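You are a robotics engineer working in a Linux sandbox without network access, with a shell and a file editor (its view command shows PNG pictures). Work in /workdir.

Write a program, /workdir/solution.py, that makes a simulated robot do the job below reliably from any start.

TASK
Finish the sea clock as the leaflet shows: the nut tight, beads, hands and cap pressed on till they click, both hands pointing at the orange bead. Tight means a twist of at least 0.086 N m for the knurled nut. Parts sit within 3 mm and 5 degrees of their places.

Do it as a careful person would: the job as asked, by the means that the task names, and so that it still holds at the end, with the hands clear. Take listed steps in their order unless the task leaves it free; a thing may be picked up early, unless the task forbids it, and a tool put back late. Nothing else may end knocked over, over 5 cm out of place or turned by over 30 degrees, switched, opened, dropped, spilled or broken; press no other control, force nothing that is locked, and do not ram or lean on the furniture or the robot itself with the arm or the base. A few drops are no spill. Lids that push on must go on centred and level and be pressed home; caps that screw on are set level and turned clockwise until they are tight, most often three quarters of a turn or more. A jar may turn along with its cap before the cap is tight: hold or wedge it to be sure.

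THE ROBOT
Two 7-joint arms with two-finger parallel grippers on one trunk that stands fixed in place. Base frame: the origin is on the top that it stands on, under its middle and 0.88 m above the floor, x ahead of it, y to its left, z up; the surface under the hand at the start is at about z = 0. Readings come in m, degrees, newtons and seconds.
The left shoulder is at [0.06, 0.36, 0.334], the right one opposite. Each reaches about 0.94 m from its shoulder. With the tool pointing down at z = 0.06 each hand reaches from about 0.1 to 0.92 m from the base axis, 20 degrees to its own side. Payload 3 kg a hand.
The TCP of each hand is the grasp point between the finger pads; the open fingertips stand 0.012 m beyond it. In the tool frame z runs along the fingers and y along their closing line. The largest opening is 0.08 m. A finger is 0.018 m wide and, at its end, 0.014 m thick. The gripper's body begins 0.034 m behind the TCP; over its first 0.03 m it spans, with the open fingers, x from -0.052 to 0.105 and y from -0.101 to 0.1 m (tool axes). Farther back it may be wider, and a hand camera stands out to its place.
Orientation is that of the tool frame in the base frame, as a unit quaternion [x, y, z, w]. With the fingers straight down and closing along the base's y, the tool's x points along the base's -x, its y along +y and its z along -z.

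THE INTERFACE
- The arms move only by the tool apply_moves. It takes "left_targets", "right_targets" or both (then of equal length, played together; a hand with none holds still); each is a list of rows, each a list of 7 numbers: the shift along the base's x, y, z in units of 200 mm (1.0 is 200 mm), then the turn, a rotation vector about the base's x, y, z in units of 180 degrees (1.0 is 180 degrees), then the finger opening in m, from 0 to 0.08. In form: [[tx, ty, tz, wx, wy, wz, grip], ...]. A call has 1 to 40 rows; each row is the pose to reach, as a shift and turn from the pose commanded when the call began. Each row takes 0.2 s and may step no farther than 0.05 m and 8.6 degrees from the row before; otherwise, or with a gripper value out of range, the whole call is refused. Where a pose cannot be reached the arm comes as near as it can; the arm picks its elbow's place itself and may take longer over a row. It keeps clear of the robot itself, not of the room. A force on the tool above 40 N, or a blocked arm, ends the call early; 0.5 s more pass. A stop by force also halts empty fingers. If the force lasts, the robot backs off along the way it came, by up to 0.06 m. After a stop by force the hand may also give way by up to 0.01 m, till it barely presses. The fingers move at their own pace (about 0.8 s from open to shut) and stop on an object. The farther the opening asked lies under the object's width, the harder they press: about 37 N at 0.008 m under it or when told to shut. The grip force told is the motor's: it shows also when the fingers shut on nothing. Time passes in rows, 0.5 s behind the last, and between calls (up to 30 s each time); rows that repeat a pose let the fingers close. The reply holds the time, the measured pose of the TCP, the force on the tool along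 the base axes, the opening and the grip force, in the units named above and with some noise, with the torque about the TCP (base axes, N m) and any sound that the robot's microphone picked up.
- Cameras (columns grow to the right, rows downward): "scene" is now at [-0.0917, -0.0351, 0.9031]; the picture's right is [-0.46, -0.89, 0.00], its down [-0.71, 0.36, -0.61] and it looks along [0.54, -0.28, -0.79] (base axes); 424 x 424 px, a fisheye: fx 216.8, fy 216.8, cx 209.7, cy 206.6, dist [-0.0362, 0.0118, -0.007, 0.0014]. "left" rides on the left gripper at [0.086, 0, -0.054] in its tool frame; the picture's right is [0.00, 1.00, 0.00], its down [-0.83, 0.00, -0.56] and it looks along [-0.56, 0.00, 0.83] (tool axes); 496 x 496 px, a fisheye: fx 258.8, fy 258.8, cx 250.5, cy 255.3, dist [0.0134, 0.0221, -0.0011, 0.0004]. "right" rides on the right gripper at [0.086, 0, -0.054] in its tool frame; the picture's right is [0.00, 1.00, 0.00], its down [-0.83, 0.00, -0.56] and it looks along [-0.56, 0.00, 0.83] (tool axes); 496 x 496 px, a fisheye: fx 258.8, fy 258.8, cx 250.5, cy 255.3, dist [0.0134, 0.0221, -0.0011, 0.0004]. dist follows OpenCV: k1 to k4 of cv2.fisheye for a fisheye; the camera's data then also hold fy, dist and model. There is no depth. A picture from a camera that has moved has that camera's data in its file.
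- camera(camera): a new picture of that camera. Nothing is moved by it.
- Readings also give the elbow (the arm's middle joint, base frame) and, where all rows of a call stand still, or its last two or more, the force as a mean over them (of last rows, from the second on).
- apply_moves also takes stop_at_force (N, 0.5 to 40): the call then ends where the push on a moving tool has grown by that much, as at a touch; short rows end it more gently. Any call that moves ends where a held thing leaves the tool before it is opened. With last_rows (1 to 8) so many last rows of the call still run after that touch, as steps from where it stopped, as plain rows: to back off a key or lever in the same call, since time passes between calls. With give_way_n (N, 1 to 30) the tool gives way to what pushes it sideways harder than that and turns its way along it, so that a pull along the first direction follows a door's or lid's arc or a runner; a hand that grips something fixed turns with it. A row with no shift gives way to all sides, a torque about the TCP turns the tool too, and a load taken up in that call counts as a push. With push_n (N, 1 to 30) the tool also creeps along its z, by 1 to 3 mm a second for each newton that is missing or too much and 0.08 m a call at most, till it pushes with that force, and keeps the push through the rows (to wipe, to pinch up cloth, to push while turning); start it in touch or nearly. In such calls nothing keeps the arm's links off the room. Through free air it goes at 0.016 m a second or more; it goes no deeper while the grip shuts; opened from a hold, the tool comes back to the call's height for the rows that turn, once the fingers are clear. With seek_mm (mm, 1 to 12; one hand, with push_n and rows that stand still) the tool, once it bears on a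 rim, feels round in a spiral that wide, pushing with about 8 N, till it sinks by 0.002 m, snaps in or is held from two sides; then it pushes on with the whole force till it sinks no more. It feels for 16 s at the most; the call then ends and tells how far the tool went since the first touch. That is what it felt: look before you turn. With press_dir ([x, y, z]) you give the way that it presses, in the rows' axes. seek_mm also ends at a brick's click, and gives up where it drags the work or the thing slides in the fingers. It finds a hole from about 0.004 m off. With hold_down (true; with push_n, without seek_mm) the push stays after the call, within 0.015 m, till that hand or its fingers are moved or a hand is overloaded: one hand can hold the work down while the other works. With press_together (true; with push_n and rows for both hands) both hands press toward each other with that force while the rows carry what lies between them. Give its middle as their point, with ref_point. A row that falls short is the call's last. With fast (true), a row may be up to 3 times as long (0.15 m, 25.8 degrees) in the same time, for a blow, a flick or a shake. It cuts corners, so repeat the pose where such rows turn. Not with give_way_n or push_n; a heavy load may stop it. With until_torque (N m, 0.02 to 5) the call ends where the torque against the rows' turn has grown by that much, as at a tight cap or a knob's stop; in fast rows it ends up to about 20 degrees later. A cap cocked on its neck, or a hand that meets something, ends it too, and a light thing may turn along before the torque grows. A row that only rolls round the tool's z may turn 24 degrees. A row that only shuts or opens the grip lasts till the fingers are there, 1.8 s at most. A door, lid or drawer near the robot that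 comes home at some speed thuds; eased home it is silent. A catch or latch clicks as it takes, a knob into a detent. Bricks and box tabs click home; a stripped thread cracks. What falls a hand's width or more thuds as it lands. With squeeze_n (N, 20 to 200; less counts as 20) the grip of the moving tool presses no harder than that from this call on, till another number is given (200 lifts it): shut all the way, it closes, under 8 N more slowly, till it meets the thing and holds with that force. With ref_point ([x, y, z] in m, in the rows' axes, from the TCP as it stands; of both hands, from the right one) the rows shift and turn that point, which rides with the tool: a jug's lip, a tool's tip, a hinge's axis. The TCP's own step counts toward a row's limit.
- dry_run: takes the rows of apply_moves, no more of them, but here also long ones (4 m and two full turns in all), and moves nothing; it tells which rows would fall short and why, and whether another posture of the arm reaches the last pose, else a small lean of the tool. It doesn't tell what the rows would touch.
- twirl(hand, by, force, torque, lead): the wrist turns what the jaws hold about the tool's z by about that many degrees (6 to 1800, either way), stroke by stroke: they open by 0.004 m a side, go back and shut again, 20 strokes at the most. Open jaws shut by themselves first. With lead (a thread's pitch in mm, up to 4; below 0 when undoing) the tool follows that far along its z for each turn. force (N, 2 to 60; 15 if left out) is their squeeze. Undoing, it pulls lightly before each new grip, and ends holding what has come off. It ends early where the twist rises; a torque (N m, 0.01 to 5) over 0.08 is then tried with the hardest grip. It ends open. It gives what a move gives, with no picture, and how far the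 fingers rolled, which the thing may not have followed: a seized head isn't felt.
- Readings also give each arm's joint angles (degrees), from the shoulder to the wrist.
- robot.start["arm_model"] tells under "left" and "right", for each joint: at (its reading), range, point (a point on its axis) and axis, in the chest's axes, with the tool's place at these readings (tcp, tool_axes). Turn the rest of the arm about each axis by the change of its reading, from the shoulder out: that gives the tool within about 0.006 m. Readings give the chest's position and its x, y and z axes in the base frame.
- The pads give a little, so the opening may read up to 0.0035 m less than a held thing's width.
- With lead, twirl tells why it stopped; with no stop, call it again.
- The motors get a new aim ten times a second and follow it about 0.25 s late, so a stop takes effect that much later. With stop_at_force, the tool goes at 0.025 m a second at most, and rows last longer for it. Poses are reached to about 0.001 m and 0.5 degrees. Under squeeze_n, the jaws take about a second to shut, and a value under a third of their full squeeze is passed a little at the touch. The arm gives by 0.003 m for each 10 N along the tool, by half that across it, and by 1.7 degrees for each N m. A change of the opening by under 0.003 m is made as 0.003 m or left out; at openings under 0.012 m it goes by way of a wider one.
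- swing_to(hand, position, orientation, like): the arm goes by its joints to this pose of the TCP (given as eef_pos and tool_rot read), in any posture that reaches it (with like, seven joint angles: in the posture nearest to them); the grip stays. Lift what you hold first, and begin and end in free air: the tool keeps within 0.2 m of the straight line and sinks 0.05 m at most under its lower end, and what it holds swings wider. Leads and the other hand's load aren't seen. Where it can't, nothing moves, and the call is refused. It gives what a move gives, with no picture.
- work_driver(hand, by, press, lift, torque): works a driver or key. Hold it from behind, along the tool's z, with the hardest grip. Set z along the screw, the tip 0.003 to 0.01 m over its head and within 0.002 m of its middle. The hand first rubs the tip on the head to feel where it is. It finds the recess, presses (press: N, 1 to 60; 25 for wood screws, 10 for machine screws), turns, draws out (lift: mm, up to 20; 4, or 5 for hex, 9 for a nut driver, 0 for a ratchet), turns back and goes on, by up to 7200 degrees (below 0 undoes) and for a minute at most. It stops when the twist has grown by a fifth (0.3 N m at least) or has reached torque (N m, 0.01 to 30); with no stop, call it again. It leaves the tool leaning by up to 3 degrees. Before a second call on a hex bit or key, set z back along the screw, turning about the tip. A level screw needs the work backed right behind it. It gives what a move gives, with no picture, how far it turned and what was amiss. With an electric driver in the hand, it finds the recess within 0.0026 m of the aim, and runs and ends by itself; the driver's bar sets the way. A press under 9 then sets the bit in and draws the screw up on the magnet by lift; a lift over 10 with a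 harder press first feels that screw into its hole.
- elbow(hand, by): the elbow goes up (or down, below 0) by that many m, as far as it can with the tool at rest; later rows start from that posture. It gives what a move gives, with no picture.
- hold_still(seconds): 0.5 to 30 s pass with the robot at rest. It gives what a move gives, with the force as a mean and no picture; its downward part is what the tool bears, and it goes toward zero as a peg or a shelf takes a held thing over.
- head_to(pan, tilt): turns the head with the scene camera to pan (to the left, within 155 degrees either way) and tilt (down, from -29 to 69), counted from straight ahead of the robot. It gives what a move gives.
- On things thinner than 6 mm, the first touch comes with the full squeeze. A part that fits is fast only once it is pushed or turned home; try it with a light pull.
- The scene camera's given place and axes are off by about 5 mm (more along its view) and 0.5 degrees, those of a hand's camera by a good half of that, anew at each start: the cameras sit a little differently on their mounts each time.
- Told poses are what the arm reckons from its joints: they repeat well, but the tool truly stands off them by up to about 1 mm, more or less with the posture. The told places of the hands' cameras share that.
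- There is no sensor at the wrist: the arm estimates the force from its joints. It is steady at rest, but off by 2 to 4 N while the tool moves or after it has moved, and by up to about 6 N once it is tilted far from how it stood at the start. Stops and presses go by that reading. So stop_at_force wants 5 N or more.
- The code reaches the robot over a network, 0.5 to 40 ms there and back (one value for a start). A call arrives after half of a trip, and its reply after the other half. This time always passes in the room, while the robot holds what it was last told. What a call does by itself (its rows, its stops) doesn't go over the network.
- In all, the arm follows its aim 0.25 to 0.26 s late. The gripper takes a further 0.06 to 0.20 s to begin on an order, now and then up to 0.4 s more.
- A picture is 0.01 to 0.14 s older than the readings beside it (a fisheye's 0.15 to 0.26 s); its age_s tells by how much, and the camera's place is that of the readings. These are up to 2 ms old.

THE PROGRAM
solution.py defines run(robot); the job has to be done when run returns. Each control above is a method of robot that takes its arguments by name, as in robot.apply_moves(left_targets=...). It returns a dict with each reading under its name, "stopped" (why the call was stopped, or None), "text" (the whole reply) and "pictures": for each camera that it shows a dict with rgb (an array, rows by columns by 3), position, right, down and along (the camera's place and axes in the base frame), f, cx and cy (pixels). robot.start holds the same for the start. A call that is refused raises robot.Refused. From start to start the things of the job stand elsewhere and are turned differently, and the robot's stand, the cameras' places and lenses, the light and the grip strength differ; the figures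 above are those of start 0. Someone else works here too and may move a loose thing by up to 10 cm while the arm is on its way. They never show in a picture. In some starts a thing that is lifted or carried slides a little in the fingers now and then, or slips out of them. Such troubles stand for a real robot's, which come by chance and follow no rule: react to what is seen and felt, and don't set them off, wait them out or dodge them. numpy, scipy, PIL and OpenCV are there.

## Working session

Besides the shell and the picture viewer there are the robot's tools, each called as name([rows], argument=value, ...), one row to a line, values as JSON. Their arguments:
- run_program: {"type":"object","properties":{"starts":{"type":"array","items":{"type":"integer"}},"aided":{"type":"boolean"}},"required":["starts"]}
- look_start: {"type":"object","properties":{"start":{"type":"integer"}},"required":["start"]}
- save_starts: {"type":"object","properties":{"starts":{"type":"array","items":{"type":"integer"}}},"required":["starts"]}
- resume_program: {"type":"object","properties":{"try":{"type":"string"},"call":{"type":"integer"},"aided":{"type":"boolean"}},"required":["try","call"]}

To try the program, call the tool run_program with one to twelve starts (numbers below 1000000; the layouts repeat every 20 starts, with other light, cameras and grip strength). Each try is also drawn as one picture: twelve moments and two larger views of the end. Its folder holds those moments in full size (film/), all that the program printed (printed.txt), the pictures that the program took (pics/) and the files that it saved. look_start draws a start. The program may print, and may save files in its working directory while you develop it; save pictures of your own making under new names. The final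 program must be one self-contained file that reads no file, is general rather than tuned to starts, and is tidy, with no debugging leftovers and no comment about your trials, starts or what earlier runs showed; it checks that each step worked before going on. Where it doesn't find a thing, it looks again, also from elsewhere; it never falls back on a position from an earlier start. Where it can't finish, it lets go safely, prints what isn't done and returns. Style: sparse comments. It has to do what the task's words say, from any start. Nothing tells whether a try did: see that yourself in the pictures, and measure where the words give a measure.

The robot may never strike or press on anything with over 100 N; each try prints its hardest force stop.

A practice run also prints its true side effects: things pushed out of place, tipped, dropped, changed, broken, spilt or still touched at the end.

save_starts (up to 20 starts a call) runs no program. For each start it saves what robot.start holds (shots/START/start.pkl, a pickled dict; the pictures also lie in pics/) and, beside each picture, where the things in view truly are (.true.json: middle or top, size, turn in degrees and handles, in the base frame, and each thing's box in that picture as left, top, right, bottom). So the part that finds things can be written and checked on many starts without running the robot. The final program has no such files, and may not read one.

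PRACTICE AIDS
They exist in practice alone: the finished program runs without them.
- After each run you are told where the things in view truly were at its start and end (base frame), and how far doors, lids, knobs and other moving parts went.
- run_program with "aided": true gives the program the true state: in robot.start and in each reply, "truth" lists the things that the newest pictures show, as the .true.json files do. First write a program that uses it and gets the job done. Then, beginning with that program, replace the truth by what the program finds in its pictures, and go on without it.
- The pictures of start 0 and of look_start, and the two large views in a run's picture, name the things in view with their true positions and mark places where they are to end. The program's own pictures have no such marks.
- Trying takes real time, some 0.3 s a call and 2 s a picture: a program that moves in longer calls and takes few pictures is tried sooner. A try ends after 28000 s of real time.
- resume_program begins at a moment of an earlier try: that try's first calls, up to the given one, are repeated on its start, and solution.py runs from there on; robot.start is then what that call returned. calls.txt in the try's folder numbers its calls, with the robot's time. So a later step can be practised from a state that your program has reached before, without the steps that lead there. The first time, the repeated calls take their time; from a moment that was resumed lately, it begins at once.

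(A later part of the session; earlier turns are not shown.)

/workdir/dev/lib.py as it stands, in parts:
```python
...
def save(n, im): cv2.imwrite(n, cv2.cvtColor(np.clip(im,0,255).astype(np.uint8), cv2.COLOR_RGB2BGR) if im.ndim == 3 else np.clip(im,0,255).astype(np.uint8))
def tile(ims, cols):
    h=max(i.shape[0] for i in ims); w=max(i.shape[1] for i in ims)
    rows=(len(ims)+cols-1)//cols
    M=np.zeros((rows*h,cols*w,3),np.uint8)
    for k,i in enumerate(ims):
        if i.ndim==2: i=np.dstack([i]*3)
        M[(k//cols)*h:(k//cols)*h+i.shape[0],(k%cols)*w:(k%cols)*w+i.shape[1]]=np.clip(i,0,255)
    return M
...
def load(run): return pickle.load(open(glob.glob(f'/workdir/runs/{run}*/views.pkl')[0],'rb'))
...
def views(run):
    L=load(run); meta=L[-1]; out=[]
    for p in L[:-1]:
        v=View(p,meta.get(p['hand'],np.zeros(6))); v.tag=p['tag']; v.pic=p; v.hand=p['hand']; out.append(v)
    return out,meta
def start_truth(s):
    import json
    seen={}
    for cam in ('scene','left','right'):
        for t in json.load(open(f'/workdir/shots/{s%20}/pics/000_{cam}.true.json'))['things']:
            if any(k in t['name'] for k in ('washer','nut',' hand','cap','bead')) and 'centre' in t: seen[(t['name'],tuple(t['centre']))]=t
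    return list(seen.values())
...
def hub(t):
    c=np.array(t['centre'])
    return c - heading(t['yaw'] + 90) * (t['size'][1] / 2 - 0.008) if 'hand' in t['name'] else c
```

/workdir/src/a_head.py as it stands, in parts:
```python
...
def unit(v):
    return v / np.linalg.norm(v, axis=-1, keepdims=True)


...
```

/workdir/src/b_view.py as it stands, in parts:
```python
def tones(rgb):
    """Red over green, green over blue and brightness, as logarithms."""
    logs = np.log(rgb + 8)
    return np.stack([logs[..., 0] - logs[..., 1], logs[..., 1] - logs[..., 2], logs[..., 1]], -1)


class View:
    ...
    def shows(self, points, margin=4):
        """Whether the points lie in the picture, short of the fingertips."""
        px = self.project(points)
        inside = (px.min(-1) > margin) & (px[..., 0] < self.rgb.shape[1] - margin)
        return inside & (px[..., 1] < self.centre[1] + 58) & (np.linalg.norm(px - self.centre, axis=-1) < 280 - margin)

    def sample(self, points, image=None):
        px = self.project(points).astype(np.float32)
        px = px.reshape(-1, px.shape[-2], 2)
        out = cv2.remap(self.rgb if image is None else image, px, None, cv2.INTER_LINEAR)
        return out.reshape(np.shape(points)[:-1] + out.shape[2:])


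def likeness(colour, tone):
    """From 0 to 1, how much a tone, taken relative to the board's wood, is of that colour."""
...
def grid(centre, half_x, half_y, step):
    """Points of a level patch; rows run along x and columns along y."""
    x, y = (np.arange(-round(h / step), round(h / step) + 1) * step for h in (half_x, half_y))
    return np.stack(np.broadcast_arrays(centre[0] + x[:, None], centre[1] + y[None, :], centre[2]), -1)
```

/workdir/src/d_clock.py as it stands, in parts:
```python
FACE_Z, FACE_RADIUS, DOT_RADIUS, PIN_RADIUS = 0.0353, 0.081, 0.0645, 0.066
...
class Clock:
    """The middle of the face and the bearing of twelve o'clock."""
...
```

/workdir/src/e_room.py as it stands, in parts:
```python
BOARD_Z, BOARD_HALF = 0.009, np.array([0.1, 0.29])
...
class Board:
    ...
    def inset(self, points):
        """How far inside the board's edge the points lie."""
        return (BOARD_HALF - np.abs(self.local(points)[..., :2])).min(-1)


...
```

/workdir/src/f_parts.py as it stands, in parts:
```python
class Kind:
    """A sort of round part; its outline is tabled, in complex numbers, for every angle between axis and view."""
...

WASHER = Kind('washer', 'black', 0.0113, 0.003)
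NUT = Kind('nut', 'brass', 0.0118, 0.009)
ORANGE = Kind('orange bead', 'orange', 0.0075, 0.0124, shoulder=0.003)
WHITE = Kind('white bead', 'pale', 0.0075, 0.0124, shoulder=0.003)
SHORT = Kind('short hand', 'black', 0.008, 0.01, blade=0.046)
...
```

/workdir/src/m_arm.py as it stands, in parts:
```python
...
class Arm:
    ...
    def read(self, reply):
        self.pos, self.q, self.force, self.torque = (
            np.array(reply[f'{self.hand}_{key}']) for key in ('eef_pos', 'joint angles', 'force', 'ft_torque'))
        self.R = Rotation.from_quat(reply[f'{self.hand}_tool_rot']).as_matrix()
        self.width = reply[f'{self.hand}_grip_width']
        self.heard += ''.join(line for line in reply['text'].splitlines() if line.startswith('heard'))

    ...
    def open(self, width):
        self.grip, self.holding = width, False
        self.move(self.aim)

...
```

View /workdir/start0/pics/000_scene.png

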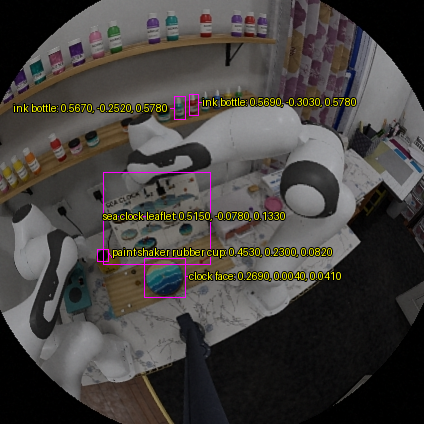

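```bash
cd /workdir; ls runs; ls runs/022_start0; cat > /tmp/t.py <<'E'
exec(open('/workdir/dev/lib.py').read())
for s in range(20):
    print('start',s)
    import json
    th={}
    for cam in ('scene','left','right'):
        for t in json.load(open(f'/workdir/shots/{s}/pics/000_{cam}.true.json'))['things']:
            th[t['name']]=t
    b=th.get('clock making board'); 
    names=[n for n in th if 'clock' in n]
    if s==0: print(list(th)); print(th[names[0]]); print(th[names[-1]])
    print('   ', '; '.join('%s %s%s'%(t['name'].split()[0][:3]+t['name'].split()[-1][:1], np.round(hub(t)*1000).astype(int).tolist(), (' T%d'%t['tilt']) if t['tilt'] else '') for t in start_truth(s)))
E
python /tmp/t.py
```

```text
002_start1
003_start0
004_start0
005_start0
006_start2
007_start0
008_start0
009_start0
010_start0
011_start0
012_start0
013_start0
014_start0
015_start13
016_start13
017_start13
018_start13
019_start5
020_start5
021_start8
022_start0
022_start1
022_start10
022_start11
022_start4
022_start6
023_start10
024_start4
025_start4
calls.txt
film
film.png
pics
printed.txt
solution.py
views.pkl
start 0
['clock face', 'washer', 'knurled nut', 'short hand', 'long hand', 'spindle cap', 'orange hour bead', 'white hour bead', 'resin stirrer head', 'resin stirrer paddle', 'sea clock leaflet', 'paint shaker rubber cup', 'ink bottle']
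{'name': 'clock face', 'centre': [0.269, 0.004, 0.041], 'size': [0.164, 0.164, 0.064], 'yaw': 94.0, 'tilt': 0, 'foot_top_z': [0.009, 0.073], 'box': [263, -47, 416, 93]}
{'name': 'sea clock leaflet', 'centre': [0.515, -0.078, 0.133], 'size': [0.42, 0.193, 0.265], 'yaw': -91.0, 'tilt': 0, 'foot_top_z': [0.0, 0.265], 'box': [57, 138, 466, 336]}
    wasw [353, 125, 19]; knun [297, 125, 14]; shoh [222, -172, 14]; lonh [272, -173, 14]; spic [245, -267, 15]; orab [351, 289, 9] T43; whib [361, 162, 15]; whib [200, 234, 15]; whib [213, 196, 15]
start 1
    wasw [353, 125, 19]; knun [297, 125, 14]; shoh [196, -160, 14]; lonh [300, -240, 14]; spic [267, -292, 15]; orab [297, 306, 6] T180; whib [372, 192, 15]; whib [210, 228, 15]; whib [204, 181, 15]
start 2
    wasw [353, 125, 19]; knun [297, 125, 14]; shoh [240, -166, 14]; lonh [297, -195, 14]; spic [264, -297, 15]; orab [367, 290, 6]; whib [359, 169, 15]; whib [236, 216, 15]; whib [201, 144, 15]
start 3
    wasw [353, 175, 19]; knun [272, 169, 14]; shoh [341, -103, 14]; lonh [306, -204, 14]; spic [220, -239, 15]; orab [353, 295, 15]; whib [368, 241, 15]; whib [189, 286, 15]; whib [218, 216, 15]
start 4
    wasw [353, 125, 19]; knun [276, 140, 14]; shoh [192, -184, 14]; lonh [259, -222, 14]; spic [177, -304, 6]; orab [308, 289, 6]; whib [333, 180, 15]; whib [195, 275, 15]; whib [202, 194, 15]
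start 5
    wasw [348, 131, 19]; knun [307, 134, 14]; shoh [257, -128, 14]; lonh [289, -189, 14]; spic [236, -292, 15]; orab [349, 251, 15]; whib [334, 207, 15]; whib [228, 240, 15]; whib [196, 164, 15]
start 6
    wasw [353, 125, 19]; knun [277, 143, 14]; shoh [309, -158, 14]; lonh [297, -195, 14]; spic [173, -284, 6] T90; orab [353, 245, 15]; whib [373, 167, 15]; whib [227, 263, 15]; whib [228, 167, 15]
start 7
    wasw [318, 129, 19]; knun [254, 147, 14]; shoh [247, -121, 14]; lonh [249, -189, 14]; spic [224, -230, 15]; orab [301, 271, 15]; whib [310, 187, 15]; whib [196, 285, 15]; whib [215, 247, 15]
start 8
    wasw [353, 125, 19]; knun [297, 125, 14]; shoh [181, -152, 14]; lonh [272, -216, 14]; spic [211, -279, 15]; orab [353, 245, 15]; whib [345, 210, 15]; whib [250, 315, 7] T85; whib [211, 192, 15]
start 9
    wasw [353, 75, 19]; knun [281, 76, 14]; shoh [246, -178, 14]; lonh [297, -245, 14]; spic [210, -299, 15]; orab [325, 221, 15]; whib [353, 137, 15]; whib [209, 195, 15]; whib [255, 115, 15]
start 10
    wasw [353, 425, 19]; knun [297, 425, 14]; shoh [185, 146, 14]; lonh [306, 130, 14]; spic [222, 51, 15]; orab [368, 559, 15]; whib [340, 508, 15]; whib [171, 570, 7] T85; whib [279, 512, 15]
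start 11
    wasw [353, 125, 19]; knun [297, 125, 14]; shoh [172, -137, 18] T35; lonh [338, -215, 14]; spic [210, -226, 15]; orab [361, 293, 7] T85; whib [347, 165, 15]; whib [225, 222, 15]; whib [259, 206, 15]
start 12
    wasw [353, 175, 19]; knun [303, 211, 14]; shoh [280, -131, 14]; lonh [291, -192, 14]; spic [261, -247, 15]; orab [317, 365, 7] T90; whib [328, 268, 15]; whib [236, 319, 15]; whib [256, 263, 15]
start 13
    wasw [353, 125, 19]; knun [297, 125, 14]; shoh [279, -121, 14]; lonh [320, -244, 14]; spic [201, -279, 15]; orab [342, 276, 15]; whib [373, 208, 15]; whib [273, 249, 15]; whib [241, 165, 15]
start 14
    wasw [345, 125, 19]; knun [275, 151, 14]; shoh [198, -172, 14]; lonh [286, -195, 14]; spic [181, -238, 15]; orab [363, 268, 15]; whib [345, 187, 15]; whib [199, 239, 15]; whib [254, 207, 15]
start 15
    wasw [353, 125, 19]; knun [284, 126, 14]; shoh [205, -152, 14]; lonh [341, -218, 14]; spic [236, -255, 15]; orab [353, 245, 15]; whib [361, 173, 15]; whib [222, 223, 15]; whib [176, 159, 6]
start 16
    wasw [353, 125, 19]; knun [276, 155, 14]; shoh [229, -164, 14]; lonh [288, -205, 14]; spic [281, -266, 15]; orab [372, 234, 15]; whib [334, 177, 15]; whib [210, 270, 15]; whib [170, 225, 7] T90
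start 17
    wasw [344, 189, 19]; knun [266, 172, 14]; shoh [305, -60, 14]; lonh [292, -132, 14]; spic [182, -152, 15]; orab [342, 309, 15]; whib [331, 247, 15]; whib [248, 333, 15]; whib [217, 278, 15]
start 18
    wasw [353, 125, 19]; knun [272, 106, 14]; shoh [278, -162, 14]; lonh [297, -195, 14]; orab [332, 290, 6]; whib [327, 205, 15]; whib [209, 247, 15]; whib [221, 208, 15]
start 19
    wasw [324, 137, 19]; knun [242, 132, 14]; shoh [235, -121, 14]; lonh [267, -182, 14]; spic [232, -200, 15]; orab [325, 257, 15]; whib [327, 219, 15]; whib [203, 285, 15]; whib [190, 232, 15]
```

```bash
cd /workdir; cat > /tmp/t.py <<'E'
exec(open('/workdir/dev/lib.py').read())
vs,meta=views('022_start4')
print([(v.tag,v.hand) for v in vs])
save('/tmp/a.png', tile([v.rgb[::-1,::-1]*1.2 for v in vs if v.tag in ('row','survey')],3))
E
python /tmp/t.py
```

```text
[('survey', 'right'), ('calib', 'right'), ('calib', 'right'), ('calib', 'right'), ('calib', 'right'), ('calib', 'right'), ('calib', 'right'), ('row', 'right'), ('row', 'right'), ('row', 'right'), ('row', 'right'), ('row', 'right'), ('washer top', 'right'), ('white hour bead top', 'right'), ('white hour bead top', 'right'), ('orange hour bead top', 'right'), ('orange hour bead side', 'right'), ('orange hour bead side', 'right'), ('orange hour bead above', 'right'), ('orange hour bead near', 'right'), ('calib', 'left'), ('calib', 'left'), ('calib', 'left'), ('calib', 'left'), ('calib', 'left'), ('calib', 'left'), ('row', 'left'), ('row', 'left'), ('row', 'left'), ('spindle cap top', 'left'), ('spindle cap side', 'left'), ('spindle cap side', 'left'), ('short hand top', 'left')]
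```

View /tmp/a.png

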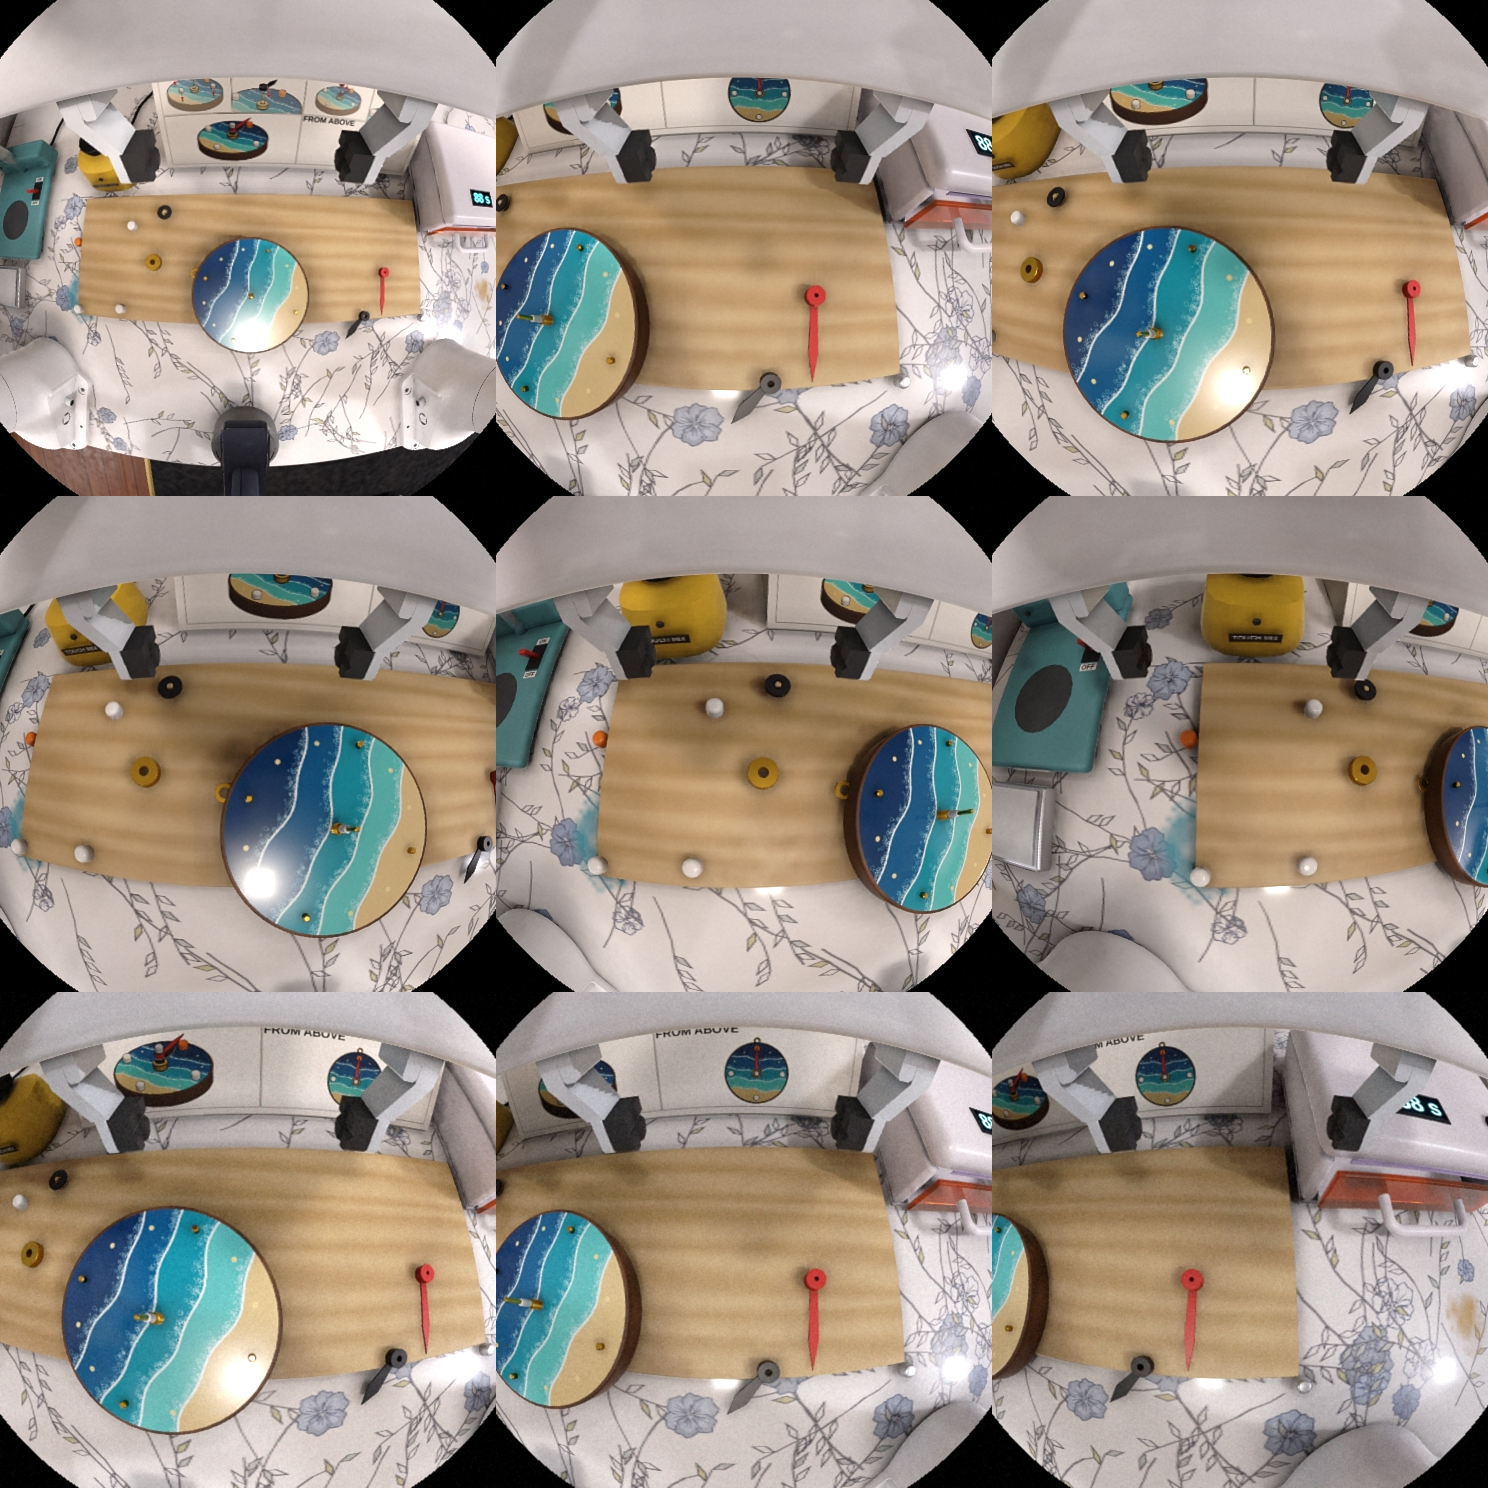

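```bash
cd /workdir; cat dev/xops.py dev/xops2.py dev/ex13.py dev/ex14.py dev/ex15.py; tail -30 runs/018_start13/printed.txt | cut -c1-260
```

```text
def pick(A, name, z, yaw, idx=0, grip=0.026, squeeze=30, near=None):
    for k in range(3):
        v = A.pic(); ts = things(v, name)
        t = ts[idx] if near is None else min(ts, key=lambda x: flat_distance(x['centre'], near))
        p = np.array(t['centre'])
        if 'hand' in name: p = p - heading(t['yaw'] + 90) * (t['size'][1] / 2 - 0.008 if t['size'][1] > t['size'][0] else t['size'][0] / 2 - 0.008)
        A.move(grip=grip)
        A.swing(at_height(p, 0.11), yaw); A.pic(name + ' above')
        A.move(at_height(p, 0.045), hold=2); A.pic(name + ' near')
        A.move(at_height(p, z), step=0.003, stop_at_force=8, hold=2, tag='at ' + name)
        A.move(grip=0.0, squeeze_n=squeeze, tag='grip'); A.pic(name + ' held', name)
        A.move(at_height(p, 0.12), step=0.01, hold=4, tag='lift')
        if A.width > 0.005: return p
def locate(A, mount, clock):
    v = View(A.pic('clock'), mount)
    clock, _, e = fit_clock([(v, find_dots(v, clock, 0.006, 6))], clock)
    print('   clock', np.round(clock.centre * 1000, 2), round(clock.noon, 2), np.round(e, 1))
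    return clock
def brief(A, name, near):
    v = A.pic(name); ts = things(v, name)
    if ts:
        t = min(ts, key=lambda x: flat_distance(x['centre'], near)); print('    truth', t['centre'], 'yaw', t['yaw'], 'tilt', t['tilt'], t['foot_top_z'])
def park(A):
    s = 1 if A.hand == 'left' else -1
    A.swing([0.3, 0.36 * s, 0.62], 0)
def calibrate(A, y0=0.0):
    s = A.chain.sense
    A.swing([0.3, y0, 0.3], 0, 25); A.move(hold=2)
    mount = np.zeros(6)
    clock = spot_clock(View(A.pic('survey'), mount))
    c = at_height(clock.centre, 0)
    pics = []
    for yaw, pitch, z, off in ((0, 0, .12, 0), (90, 0, .12, 0), (180, 0, .12, 0), (240, 0, .12, 0), (120, 30, .13, 0.02), (45, 30, .13, 0.02), (60, -10, .11, 0)):
        A.swing(c + [0, 0, z] + off * heading(s * yaw), s * yaw, pitch); pics.append(A.pic('calib'))
    for reach, twist in ((0.012, 12), (0.006, 4), (0.002, 1.5)):
        vs = [View(p, mount) for p in pics]
        sight = [(v, find_dots(v, clock, reach, twist)) for v in vs]
        sight = [x for x in sight if len(x[1]) >= 2]
        clock, mount, e = fit_clock(sight, clock, mount)
        print('calib', np.round(clock.centre * 1000, 2), round(clock.noon, 2), np.round(mount[:3] * 1000, 2), np.round(np.degrees(mount[3:]), 2), len(e), np.round(np.median(e), 2))
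    print('MOUNT', A.hand, list(map(float, mount)), list(map(float, clock.centre)), clock.noon)
    return mount, clock
def run(robot):
    R = Arm(robot, 'right'); R.grip = 0.032
    mount = np.r_[np.array([-0.5086, 0.1446, 2.063]) / 1000, np.radians([-0.0473, -0.4326, 0.272])]
    clock = Clock([0.2885, -0.0108, 0.0357], -1)
    try:
        for name, near, hour, off in (('orange hour bead', (0.342, 0.276), 0, 0), ('white hour bead', (0.273, 0.249), 3, 0.001), ('white hour bead', (0.241, 0.165), 6, 0.002)):
            print('=====', name, off)
            R.swing([0.3, 0.12, 0.14], 30)
            pick(R, name, 0.024, 30, near=near)
            R.swing(at_height(clock.centre, 0.12), 30); R.move(hold=2)
            clock = locate(R, mount, clock)
            pin = clock.at(hour, PIN_RADIUS) + off * heading(120)
            R.move(at_height(pin, 0.11)); R.move(at_height(pin, 0.063), step=0.01, hold=2, tag='over'); brief(R, name, pin)
            for z in np.arange(0.058, 0.040, -0.0012):
                R.move(at_height(pin, z), step=0.0006, tag='z%.4f' % z)
                if R.force[2] > 30: break
            brief(R, name, pin)
            R.move(at_height(pin, R.pos[2]), step=0.002, tag='ease')
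            R.move(grip=0.026, tag='open'); R.move(at_height(pin, 0.12), hold=2); brief(R, name, pin)
    finally:
        dump()
def run(robot):
    L, R = Arm(robot, 'left'), Arm(robot, 'right')
    try:
        L.move(L.aim + [-0.03, 0, 0.06]); L.move(L.aim + [-0.1, 0, 0.04]); park(L)
        R.move([0.3, R.aim[1], 0.36], step=0.04)
        mount, clock = calibrate(R)
        c = at_height(clock.centre, 0)
        pick(R, 'washer', 0.0275, 0, grip=0.032, squeeze=20)
        R.swing(c + [0, 0, 0.12], 0)
        R.move(c + [0, 0, 0.092], hold=2, tag='over')
        R.move(c + [0, 0, 0.051], step=0.002, stop_at_force=6, tag='down')
        R.move(grip=0.032, tag='open')
        R.move(c + [0, 0, 0.12], hold=2); R.pic('washer on', 'washer,clock face')
        pick(R, 'knurled nut', 0.0245, 0, grip=0.032)
        R.swing(c + [0, 0, 0.12], 220)
        assert R.width > 0.01
        R.move(c + [0, 0, 0.092], hold=2, tag='over'); R.pic('nut over', 'knurled nut')
        R.move(c + [0, 0, 0.052], step=0.0015, stop_at_force=6, tag='down'); R.pic('nut down', 'knurled nut')
        z = R.pos[2]
        for k in range(16):
            R.move(c + [0, 0, z - 0.003], step=0.001)
            stop = R.move(c + [0, 0, z - 0.0036], roll=-216, rate=12, until_torque=0.3, tag='turn')
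            z0, z = z, R.pos[2]
            R.move(c + [0, 0, z], step=0.002)
            R.move(grip=0.032)
            R.move(roll=(220 - bearing(-R.aim_R[:, 0])) % 360)
            if k > 7: R.pic('nut turning', 'knurled nut,clock face')
            if k > 8 and (stop or z0 - z < 0.0002): break
            R.move(grip=0.0)
        R.move(c + [0, 0, 0.12], hold=2, tag='up'); R.pic('nut on')
        print('NUT DONE')
        beads = [things(R.pic(), 'clock face')]
        for name, near, hour, off in (('orange hour bead', (0.349, 0.251), 0, 0), ('white hour bead', (0.334, 0.207), 3, 0.001), ('white hour bead', (0.228, 0.24), 6, 0.002), ('white hour bead', (0.196, 0.164), 9, 0.003)):
            print('=====', name, off)
            R.swing([0.3, 0.12, 0.14], 30)
            pick(R, name, 0.024, 30, near=near, squeeze=60)
            R.swing(at_height(clock.centre, 0.12), 30); R.move(hold=2)
            clock = locate(R, mount, clock)
            pin = clock.at(hour, PIN_RADIUS) + off * heading(120)
            R.move(at_height(pin, 0.11)); R.move(at_height(pin, 0.059), step=0.01, hold=2, tag='over'); brief(R, name, pin)
            R.move(hold=3, push_n=28, seek_mm=3, tag='seek'); print(R.reply['text'])
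            brief(R, name, pin)
            R.swing(R.pos, 30)
            R.move(grip=0.026, tag='open'); R.move(at_height(R.pos, 0.12), hold=2); brief(R, name, pin)
        print('BEADS DONE')
        R.swing([0.3, -0.1, 0.3], 0); park(R)
        L.swing([0.3, 0.2, 0.45], 0)
        mount, clock = calibrate(L)
    finally:
        dump()
def run(robot):
    L = Arm(robot, 'left'); L.grip = 0.028
    mount = np.array([-0.0003175475300129951, 0.0018421461899953801, 0.005904313926643639, -0.004734805812747964, -0.001967534695311861, 0.005714151506632168])
    clock = Clock([0.23638574230164366, 0.0030250485767813196, 0.03486027418151131], -6.6)
    try:
        L.swing([0.26, -0.05, 0.14], 0)
        for name, z, off in (('short hand', 0.0245, 0.0), ('long hand', 0.0245, 0.0015), ('spindle cap', 0.025, 0.0015)):
            print('=====', name, off)
            L.swing([0.26, -0.15, 0.14], 0)
            t = things(L.pic(), name)[0]; print(t)
            yaw = t['yaw'] + 90 if 'hand' in name else 0
            pick(L, name, z, yaw, squeeze=60, grip=0.028)
            L.pic('carried', name)
            L.swing(at_height(clock.centre, 0.125), clock.noon); L.move(hold=2)
            clock = locate(L, mount, clock)
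            pin = clock.centre + off * heading(120)
            L.move(at_height(pin, 0.092), step=0.01, hold=2, tag='over'); brief(L, name, pin)
            for z in np.arange(0.090, 0.05, -0.002):
                L.move(at_height(pin, z), step=0.001, tag='z%.4f' % z)
                if L.force[2] > 4: break
            brief(L, name, pin)
            L.move(at_height(pin, L.pos[2] + 0.001), step=0.002, tag='ease')
            L.move(hold=3, push_n=28, seek_mm=3, tag='seek'); print(L.reply['text'])
            brief(L, name, pin)
            L.swing(L.pos, clock.noon)
            L.move(grip=0.028, tag='open'); L.move(at_height(L.pos, 0.125), hold=2); brief(L, name, pin)
    finally:
        dump()
swing like[ 63  15   0 130   0  34  33] r t 311.6 [0.3, 0.1201, 0.1398] aim- [ 0.   0.1 -0.2] [ 0.1 -0.2  0. ] q [ 62  15   1 130  -1  34  34] F [-0.4, 0.4, 0.7] Tz 0.15 w 0.0258 
swing like[ 71  22   0 126   0  32  41] r t 313.3 [0.2404, 0.1652, 0.11] aim- [-0.6  0.2  0. ] [-0.1 -0.1 -0.1] q [ 70  22   1 126  -1  32  42] F [0.0, 0.0, 1.4] Tz 0.08 w 0.0258 
at white hour bead r t 317.3 [0.2415, 0.1652, 0.0247] aim- [0.5 0.2 0.7] [ 0.  -0.1 -0.1] q [ 70  33   1 124  -1  23  42] F [-1.1, 1.0, 2.5] Tz 0.11 w 0.0258 
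grip r t 318.4 [0.2413, 0.1652, 0.0235] aim- [ 0.3  0.2 -0.5] [ 0.  -0.1 -0.1] q [ 70  33   1 124  -1  23  42] F [-1.1, 1.2, 2.5] Tz 0.1 w 0.0139 
   truth [('white hour bead', [0.373, 0.208, 0.015], 89.0, 0, [0.009, 0.021]), ('white hour bead', [0.242, 0.166, 0.015], 35.0, 0, [0.009, 0.021])]
lift r t 321.7 [0.2408, 0.1649, 0.1199] aim- [-0.2 -0.1 -0.1] [ 0.  -0.1 -0.1] q [ 69  20   2 126  -1  33  42] F [-1.0, 0.8, 0.6] Tz 0.06 w 0.0139 
swing like[ 57   3   0 153   0  24  27] r t 323.2 [0.2892, -0.0104, 0.1199] aim- [ 0.  -0.1 -0.1] [-0.1 -0.1 -0.1] q [ 58   3  -2 153   0  24  27] F [-1.4, -0.1, 1.2] Tz 0.08 w 0.0139 
   clock [289.25  -9.6   35.7 ] -5.51 [0.2 0.3 0.1 0.2 0.4 0.3 0.1]
over r t 327.6 [0.2226, -0.0016, 0.0628] aim- [ 0.  -0.1 -0.2] [ 0.  -0.1 -0.1] q [ 63  11   2 156  -3  12  38] F [-0.4, 0.7, 1.1] Tz 0.34 w 0.0139 
    truth [0.223, -0.001, 0.054] yaw 35.0 tilt 0 [0.048, 0.06]
z0.0580 r t 329.9 [0.2224, -0.0017, 0.0583] aim- [-0.2 -0.2  0.3] [ 0.  -0.1 -0.1] q [ 63  12   2 156  -3  12  38] F [-0.4, 0.8, 1.8] Tz 0.37 w 0.0139 
z0.0568 r t 330.8 [0.2226, -0.0016, 0.0567] aim- [ 0.  -0.1 -0.1] [ 0.  -0.1 -0.1] q [ 63  13   2 156  -3  11  38] F [-0.6, 0.6, 1.2] Tz 0.33 w 0.0139 
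z0.0556 r t 331.7 [0.2226, -0.0014, 0.0558] aim- [0.  0.1 0.2] [ 0.  -0.1 -0.1] q [ 63  13   2 156  -3  11  38] F [-0.5, 0.7, 1.6] Tz 0.31 w 0.0139 
z0.0544 r t 332.6 [0.2225, -0.0018, 0.0549] aim- [-0.1 -0.3  0.5] [ 0.  -0.1 -0.1] q [ 63  13   2 156  -3  11  38] F [-1.1, 0.4, 1.3] Tz 0.26 w 0.0139 
z0.0532 r t 333.5 [0.2224, -0.0021, 0.0546] aim- [-0.2 -0.6  1.4] [-0.1 -0.1 -0.1] q [ 63  13   2 156  -3  11  38] F [-1.3, -1.2, 4.2] Tz 0.28 w 0.0139 
z0.0520 r t 334.4 [0.2223, -0.0021, 0.0543] aim- [-0.3 -0.6  2.3] [-0.2 -0.1 -0.1] q [ 63  13   2 156  -3  11  38] F [-1.5, -4.0, 7.9] Tz 0.26 w 0.0139 
z0.0508 r t 335.3 [0.2224, -0.0019, 0.0541] aim- [-0.2 -0.4  3.3] [-0.2 -0.1 -0.1] q [ 63  13   2 156  -3  11  38] F [-1.4, -5.8, 11.7] Tz 0.27 w 0.0139 
z0.0496 r t 336.2 [0.2225, -0.0018, 0.0539] aim- [-0.1 -0.3  4.3] [-0.1 -0.1 -0.1] q [ 63  13   2 156  -3  11  38] F [-2.1, -3.1, 12.6] Tz 0.26 w 0.0139 
z0.0484 r t 337.1 [0.2225, -0.0017, 0.0539] aim- [-0.1 -0.2  5.5] [-0.1 -0.1 -0.1] q [ 63  13   2 156  -3  11  38] F [-2.8, -4.4, 16.3] Tz 0.27 w 0.0139 
z0.0472 r t 338.1 [0.2233, -0.0017, 0.0533] aim- [ 0.7 -0.2  6.1] [ 0.1 -0.2 -0.1] q [ 63  14   2 156  -3  10  38] F [-1.5, -5.1, 18.3] Tz 0.27 w 0.0143 
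z0.0460 r t 339.0 [0.2234, -0.0015, 0.0531] aim- [0.8 0.  7.1] [ 0.1 -0.3 -0.1] q [ 63  14   2 156  -4  10  38] F [-0.1, -6.2, 20.9] Tz 0.28 w 0.0139 
z0.0448 r t 339.9 [0.2236, -0.0014, 0.0529] aim- [1.  0.1 8.1] [ 0.1 -0.3 -0.1] q [ 63  14   2 156  -4  10  38] F [-0.4, -7.0, 23.5] Tz 0.27 w 0.0139 
z0.0436 r t 340.8 [0.2236, -0.0012, 0.0528] aim- [1.  0.3 9.2] [ 0.1 -0.3 -0.1] q [ 63  14   2 156  -4  10  38] F [-0.8, -8.0, 26.3] Tz 0.25 w 0.0139 
z0.0424 r t 341.7 [0.2237, -0.0009, 0.0521] aim- [1.1 0.6 9.7] [ 0.2 -0.4  0. ] q [ 63  14   2 156  -4  10  38] F [-1.2, -5.9, 28.5] Tz 0.27 w 0.0139 
z0.0412 r t 342.6 [0.2241, -0.0012, 0.0471] aim- [1.5 0.3 5.9] [-0.1 -0.1  0. ] q [ 63  15   2 156  -4  10  38] F [0.0, -6.0, 20.5] Tz 0.24 w 0.0139 
z0.0400 r t 343.5 [0.2239, -0.0012, 0.0472] aim- [1.3 0.3 7.2] [0. 0. 0.] q [ 63  15   2 156  -3  10  38] F [-0.9, 0.6, 2.9] Tz 0.17 w 0.0139 ['stopped in row 2 (right hand): the force on the tool passed its limit at 40 N (the readings are from after the stop)
    truth [0.224, -0.001, 0.044] yaw 44.0 tilt 20 [0.035, 0.053]
ease r t 344.2 [0.2236, -0.0012, 0.0473] aim- [1.  0.3 0.1] [ 0.  -0.1 -0.1] q [ 63  15   2 156  -3  10  38] F [1.9, 0.5, 2.2] Tz 0.19 w 0.0139 
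open r t 345.1 [0.2228, -0.0012, 0.0473] aim- [0.2 0.3 0.1] [ 0.  -0.1 -0.1] q [ 63  15   2 156  -3  10  38] F [-0.2, 0.9, 1.4] Tz 0.17 w 0.0258 
    truth [0.222, -0.002, 0.042] yaw 45.0 tilt 0 [0.036, 0.048]
```

```bash
cd /workdir; for r in 010 011 012 013 014 016 017; do echo == $r; grep -i -n "twirl" runs/${r}_*/calls.txt | head -5 | cut -c1-200; done; grep -h -i "twirl" runs/01*/printed.txt | head -20 | cut -c1-330
```

```text
== 010
== 011
== 012
== 013
== 014
== 016
== 017
```

```bash
cd /workdir; python - <<'E'
import re
s=open('src/f_parts.py').read()
s=s.replace("WASHER = Kind('washer', 'black', 0.0113, 0.003)","WASHER = Kind('washer', 'black', 0.011, 0.003)")
s=s.replace("WHITE = Kind('white bead', 'pale', 0.0075,","WHITE = Kind('white bead', 'pale', 0.0076,")
open('src/f_parts.py','w').write(s)
E
cat > /tmp/t.py <<'E'
exec(open('/workdir/dev/lib.py').read())
COL=('pale','black','red','orange','brass')
ims=[]
for run,s in (('022_start4',4),('022_start6',6),('021',8),('022_start11',11)):
    vs,meta=views(run)
    rows=[v for v in vs if v.tag=='row']
    board=Board(*meta['board']); clock=Clock(*meta['clock_right'])
    flat=grid([-0.04,0,0],0.17,0.38,0.001)
    pts=board.centre+flat@board.axes.T
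    ground=np.where(np.linalg.norm(pts[...,:2]-clock.centre[:2],axis=-1)<0.082,FACE_Z,np.where(board.inset(pts)>0,BOARD_Z,0))
    t0=time.time()
    pts[...,2]=ground+0.007
    W=np.array([v.shows(pts)*unit(v.eye-pts)[...,2]**12 for v in rows]); W/=W.sum(0)+1e-9
    T=np.array([tones(v.sample(pts))-v.wood for v in rows])
    rgb=sum(w[...,None]*v.sample(pts) for w,v in zip(W,rows))
    out=[rgb*1.2]
    for c in COL:
        a=(W*likeness(c,T)).sum(0).astype(np.float32)
        out.append(a*255)
    print(time.time()-t0)
    ims+= [o[::-1,::-1] for o in out]
    if s==6: break
save('/tmp/a.png',tile(ims,2))
E
python /tmp/t.py
```

```text
1.1399457454681396
0.9551830291748047
```

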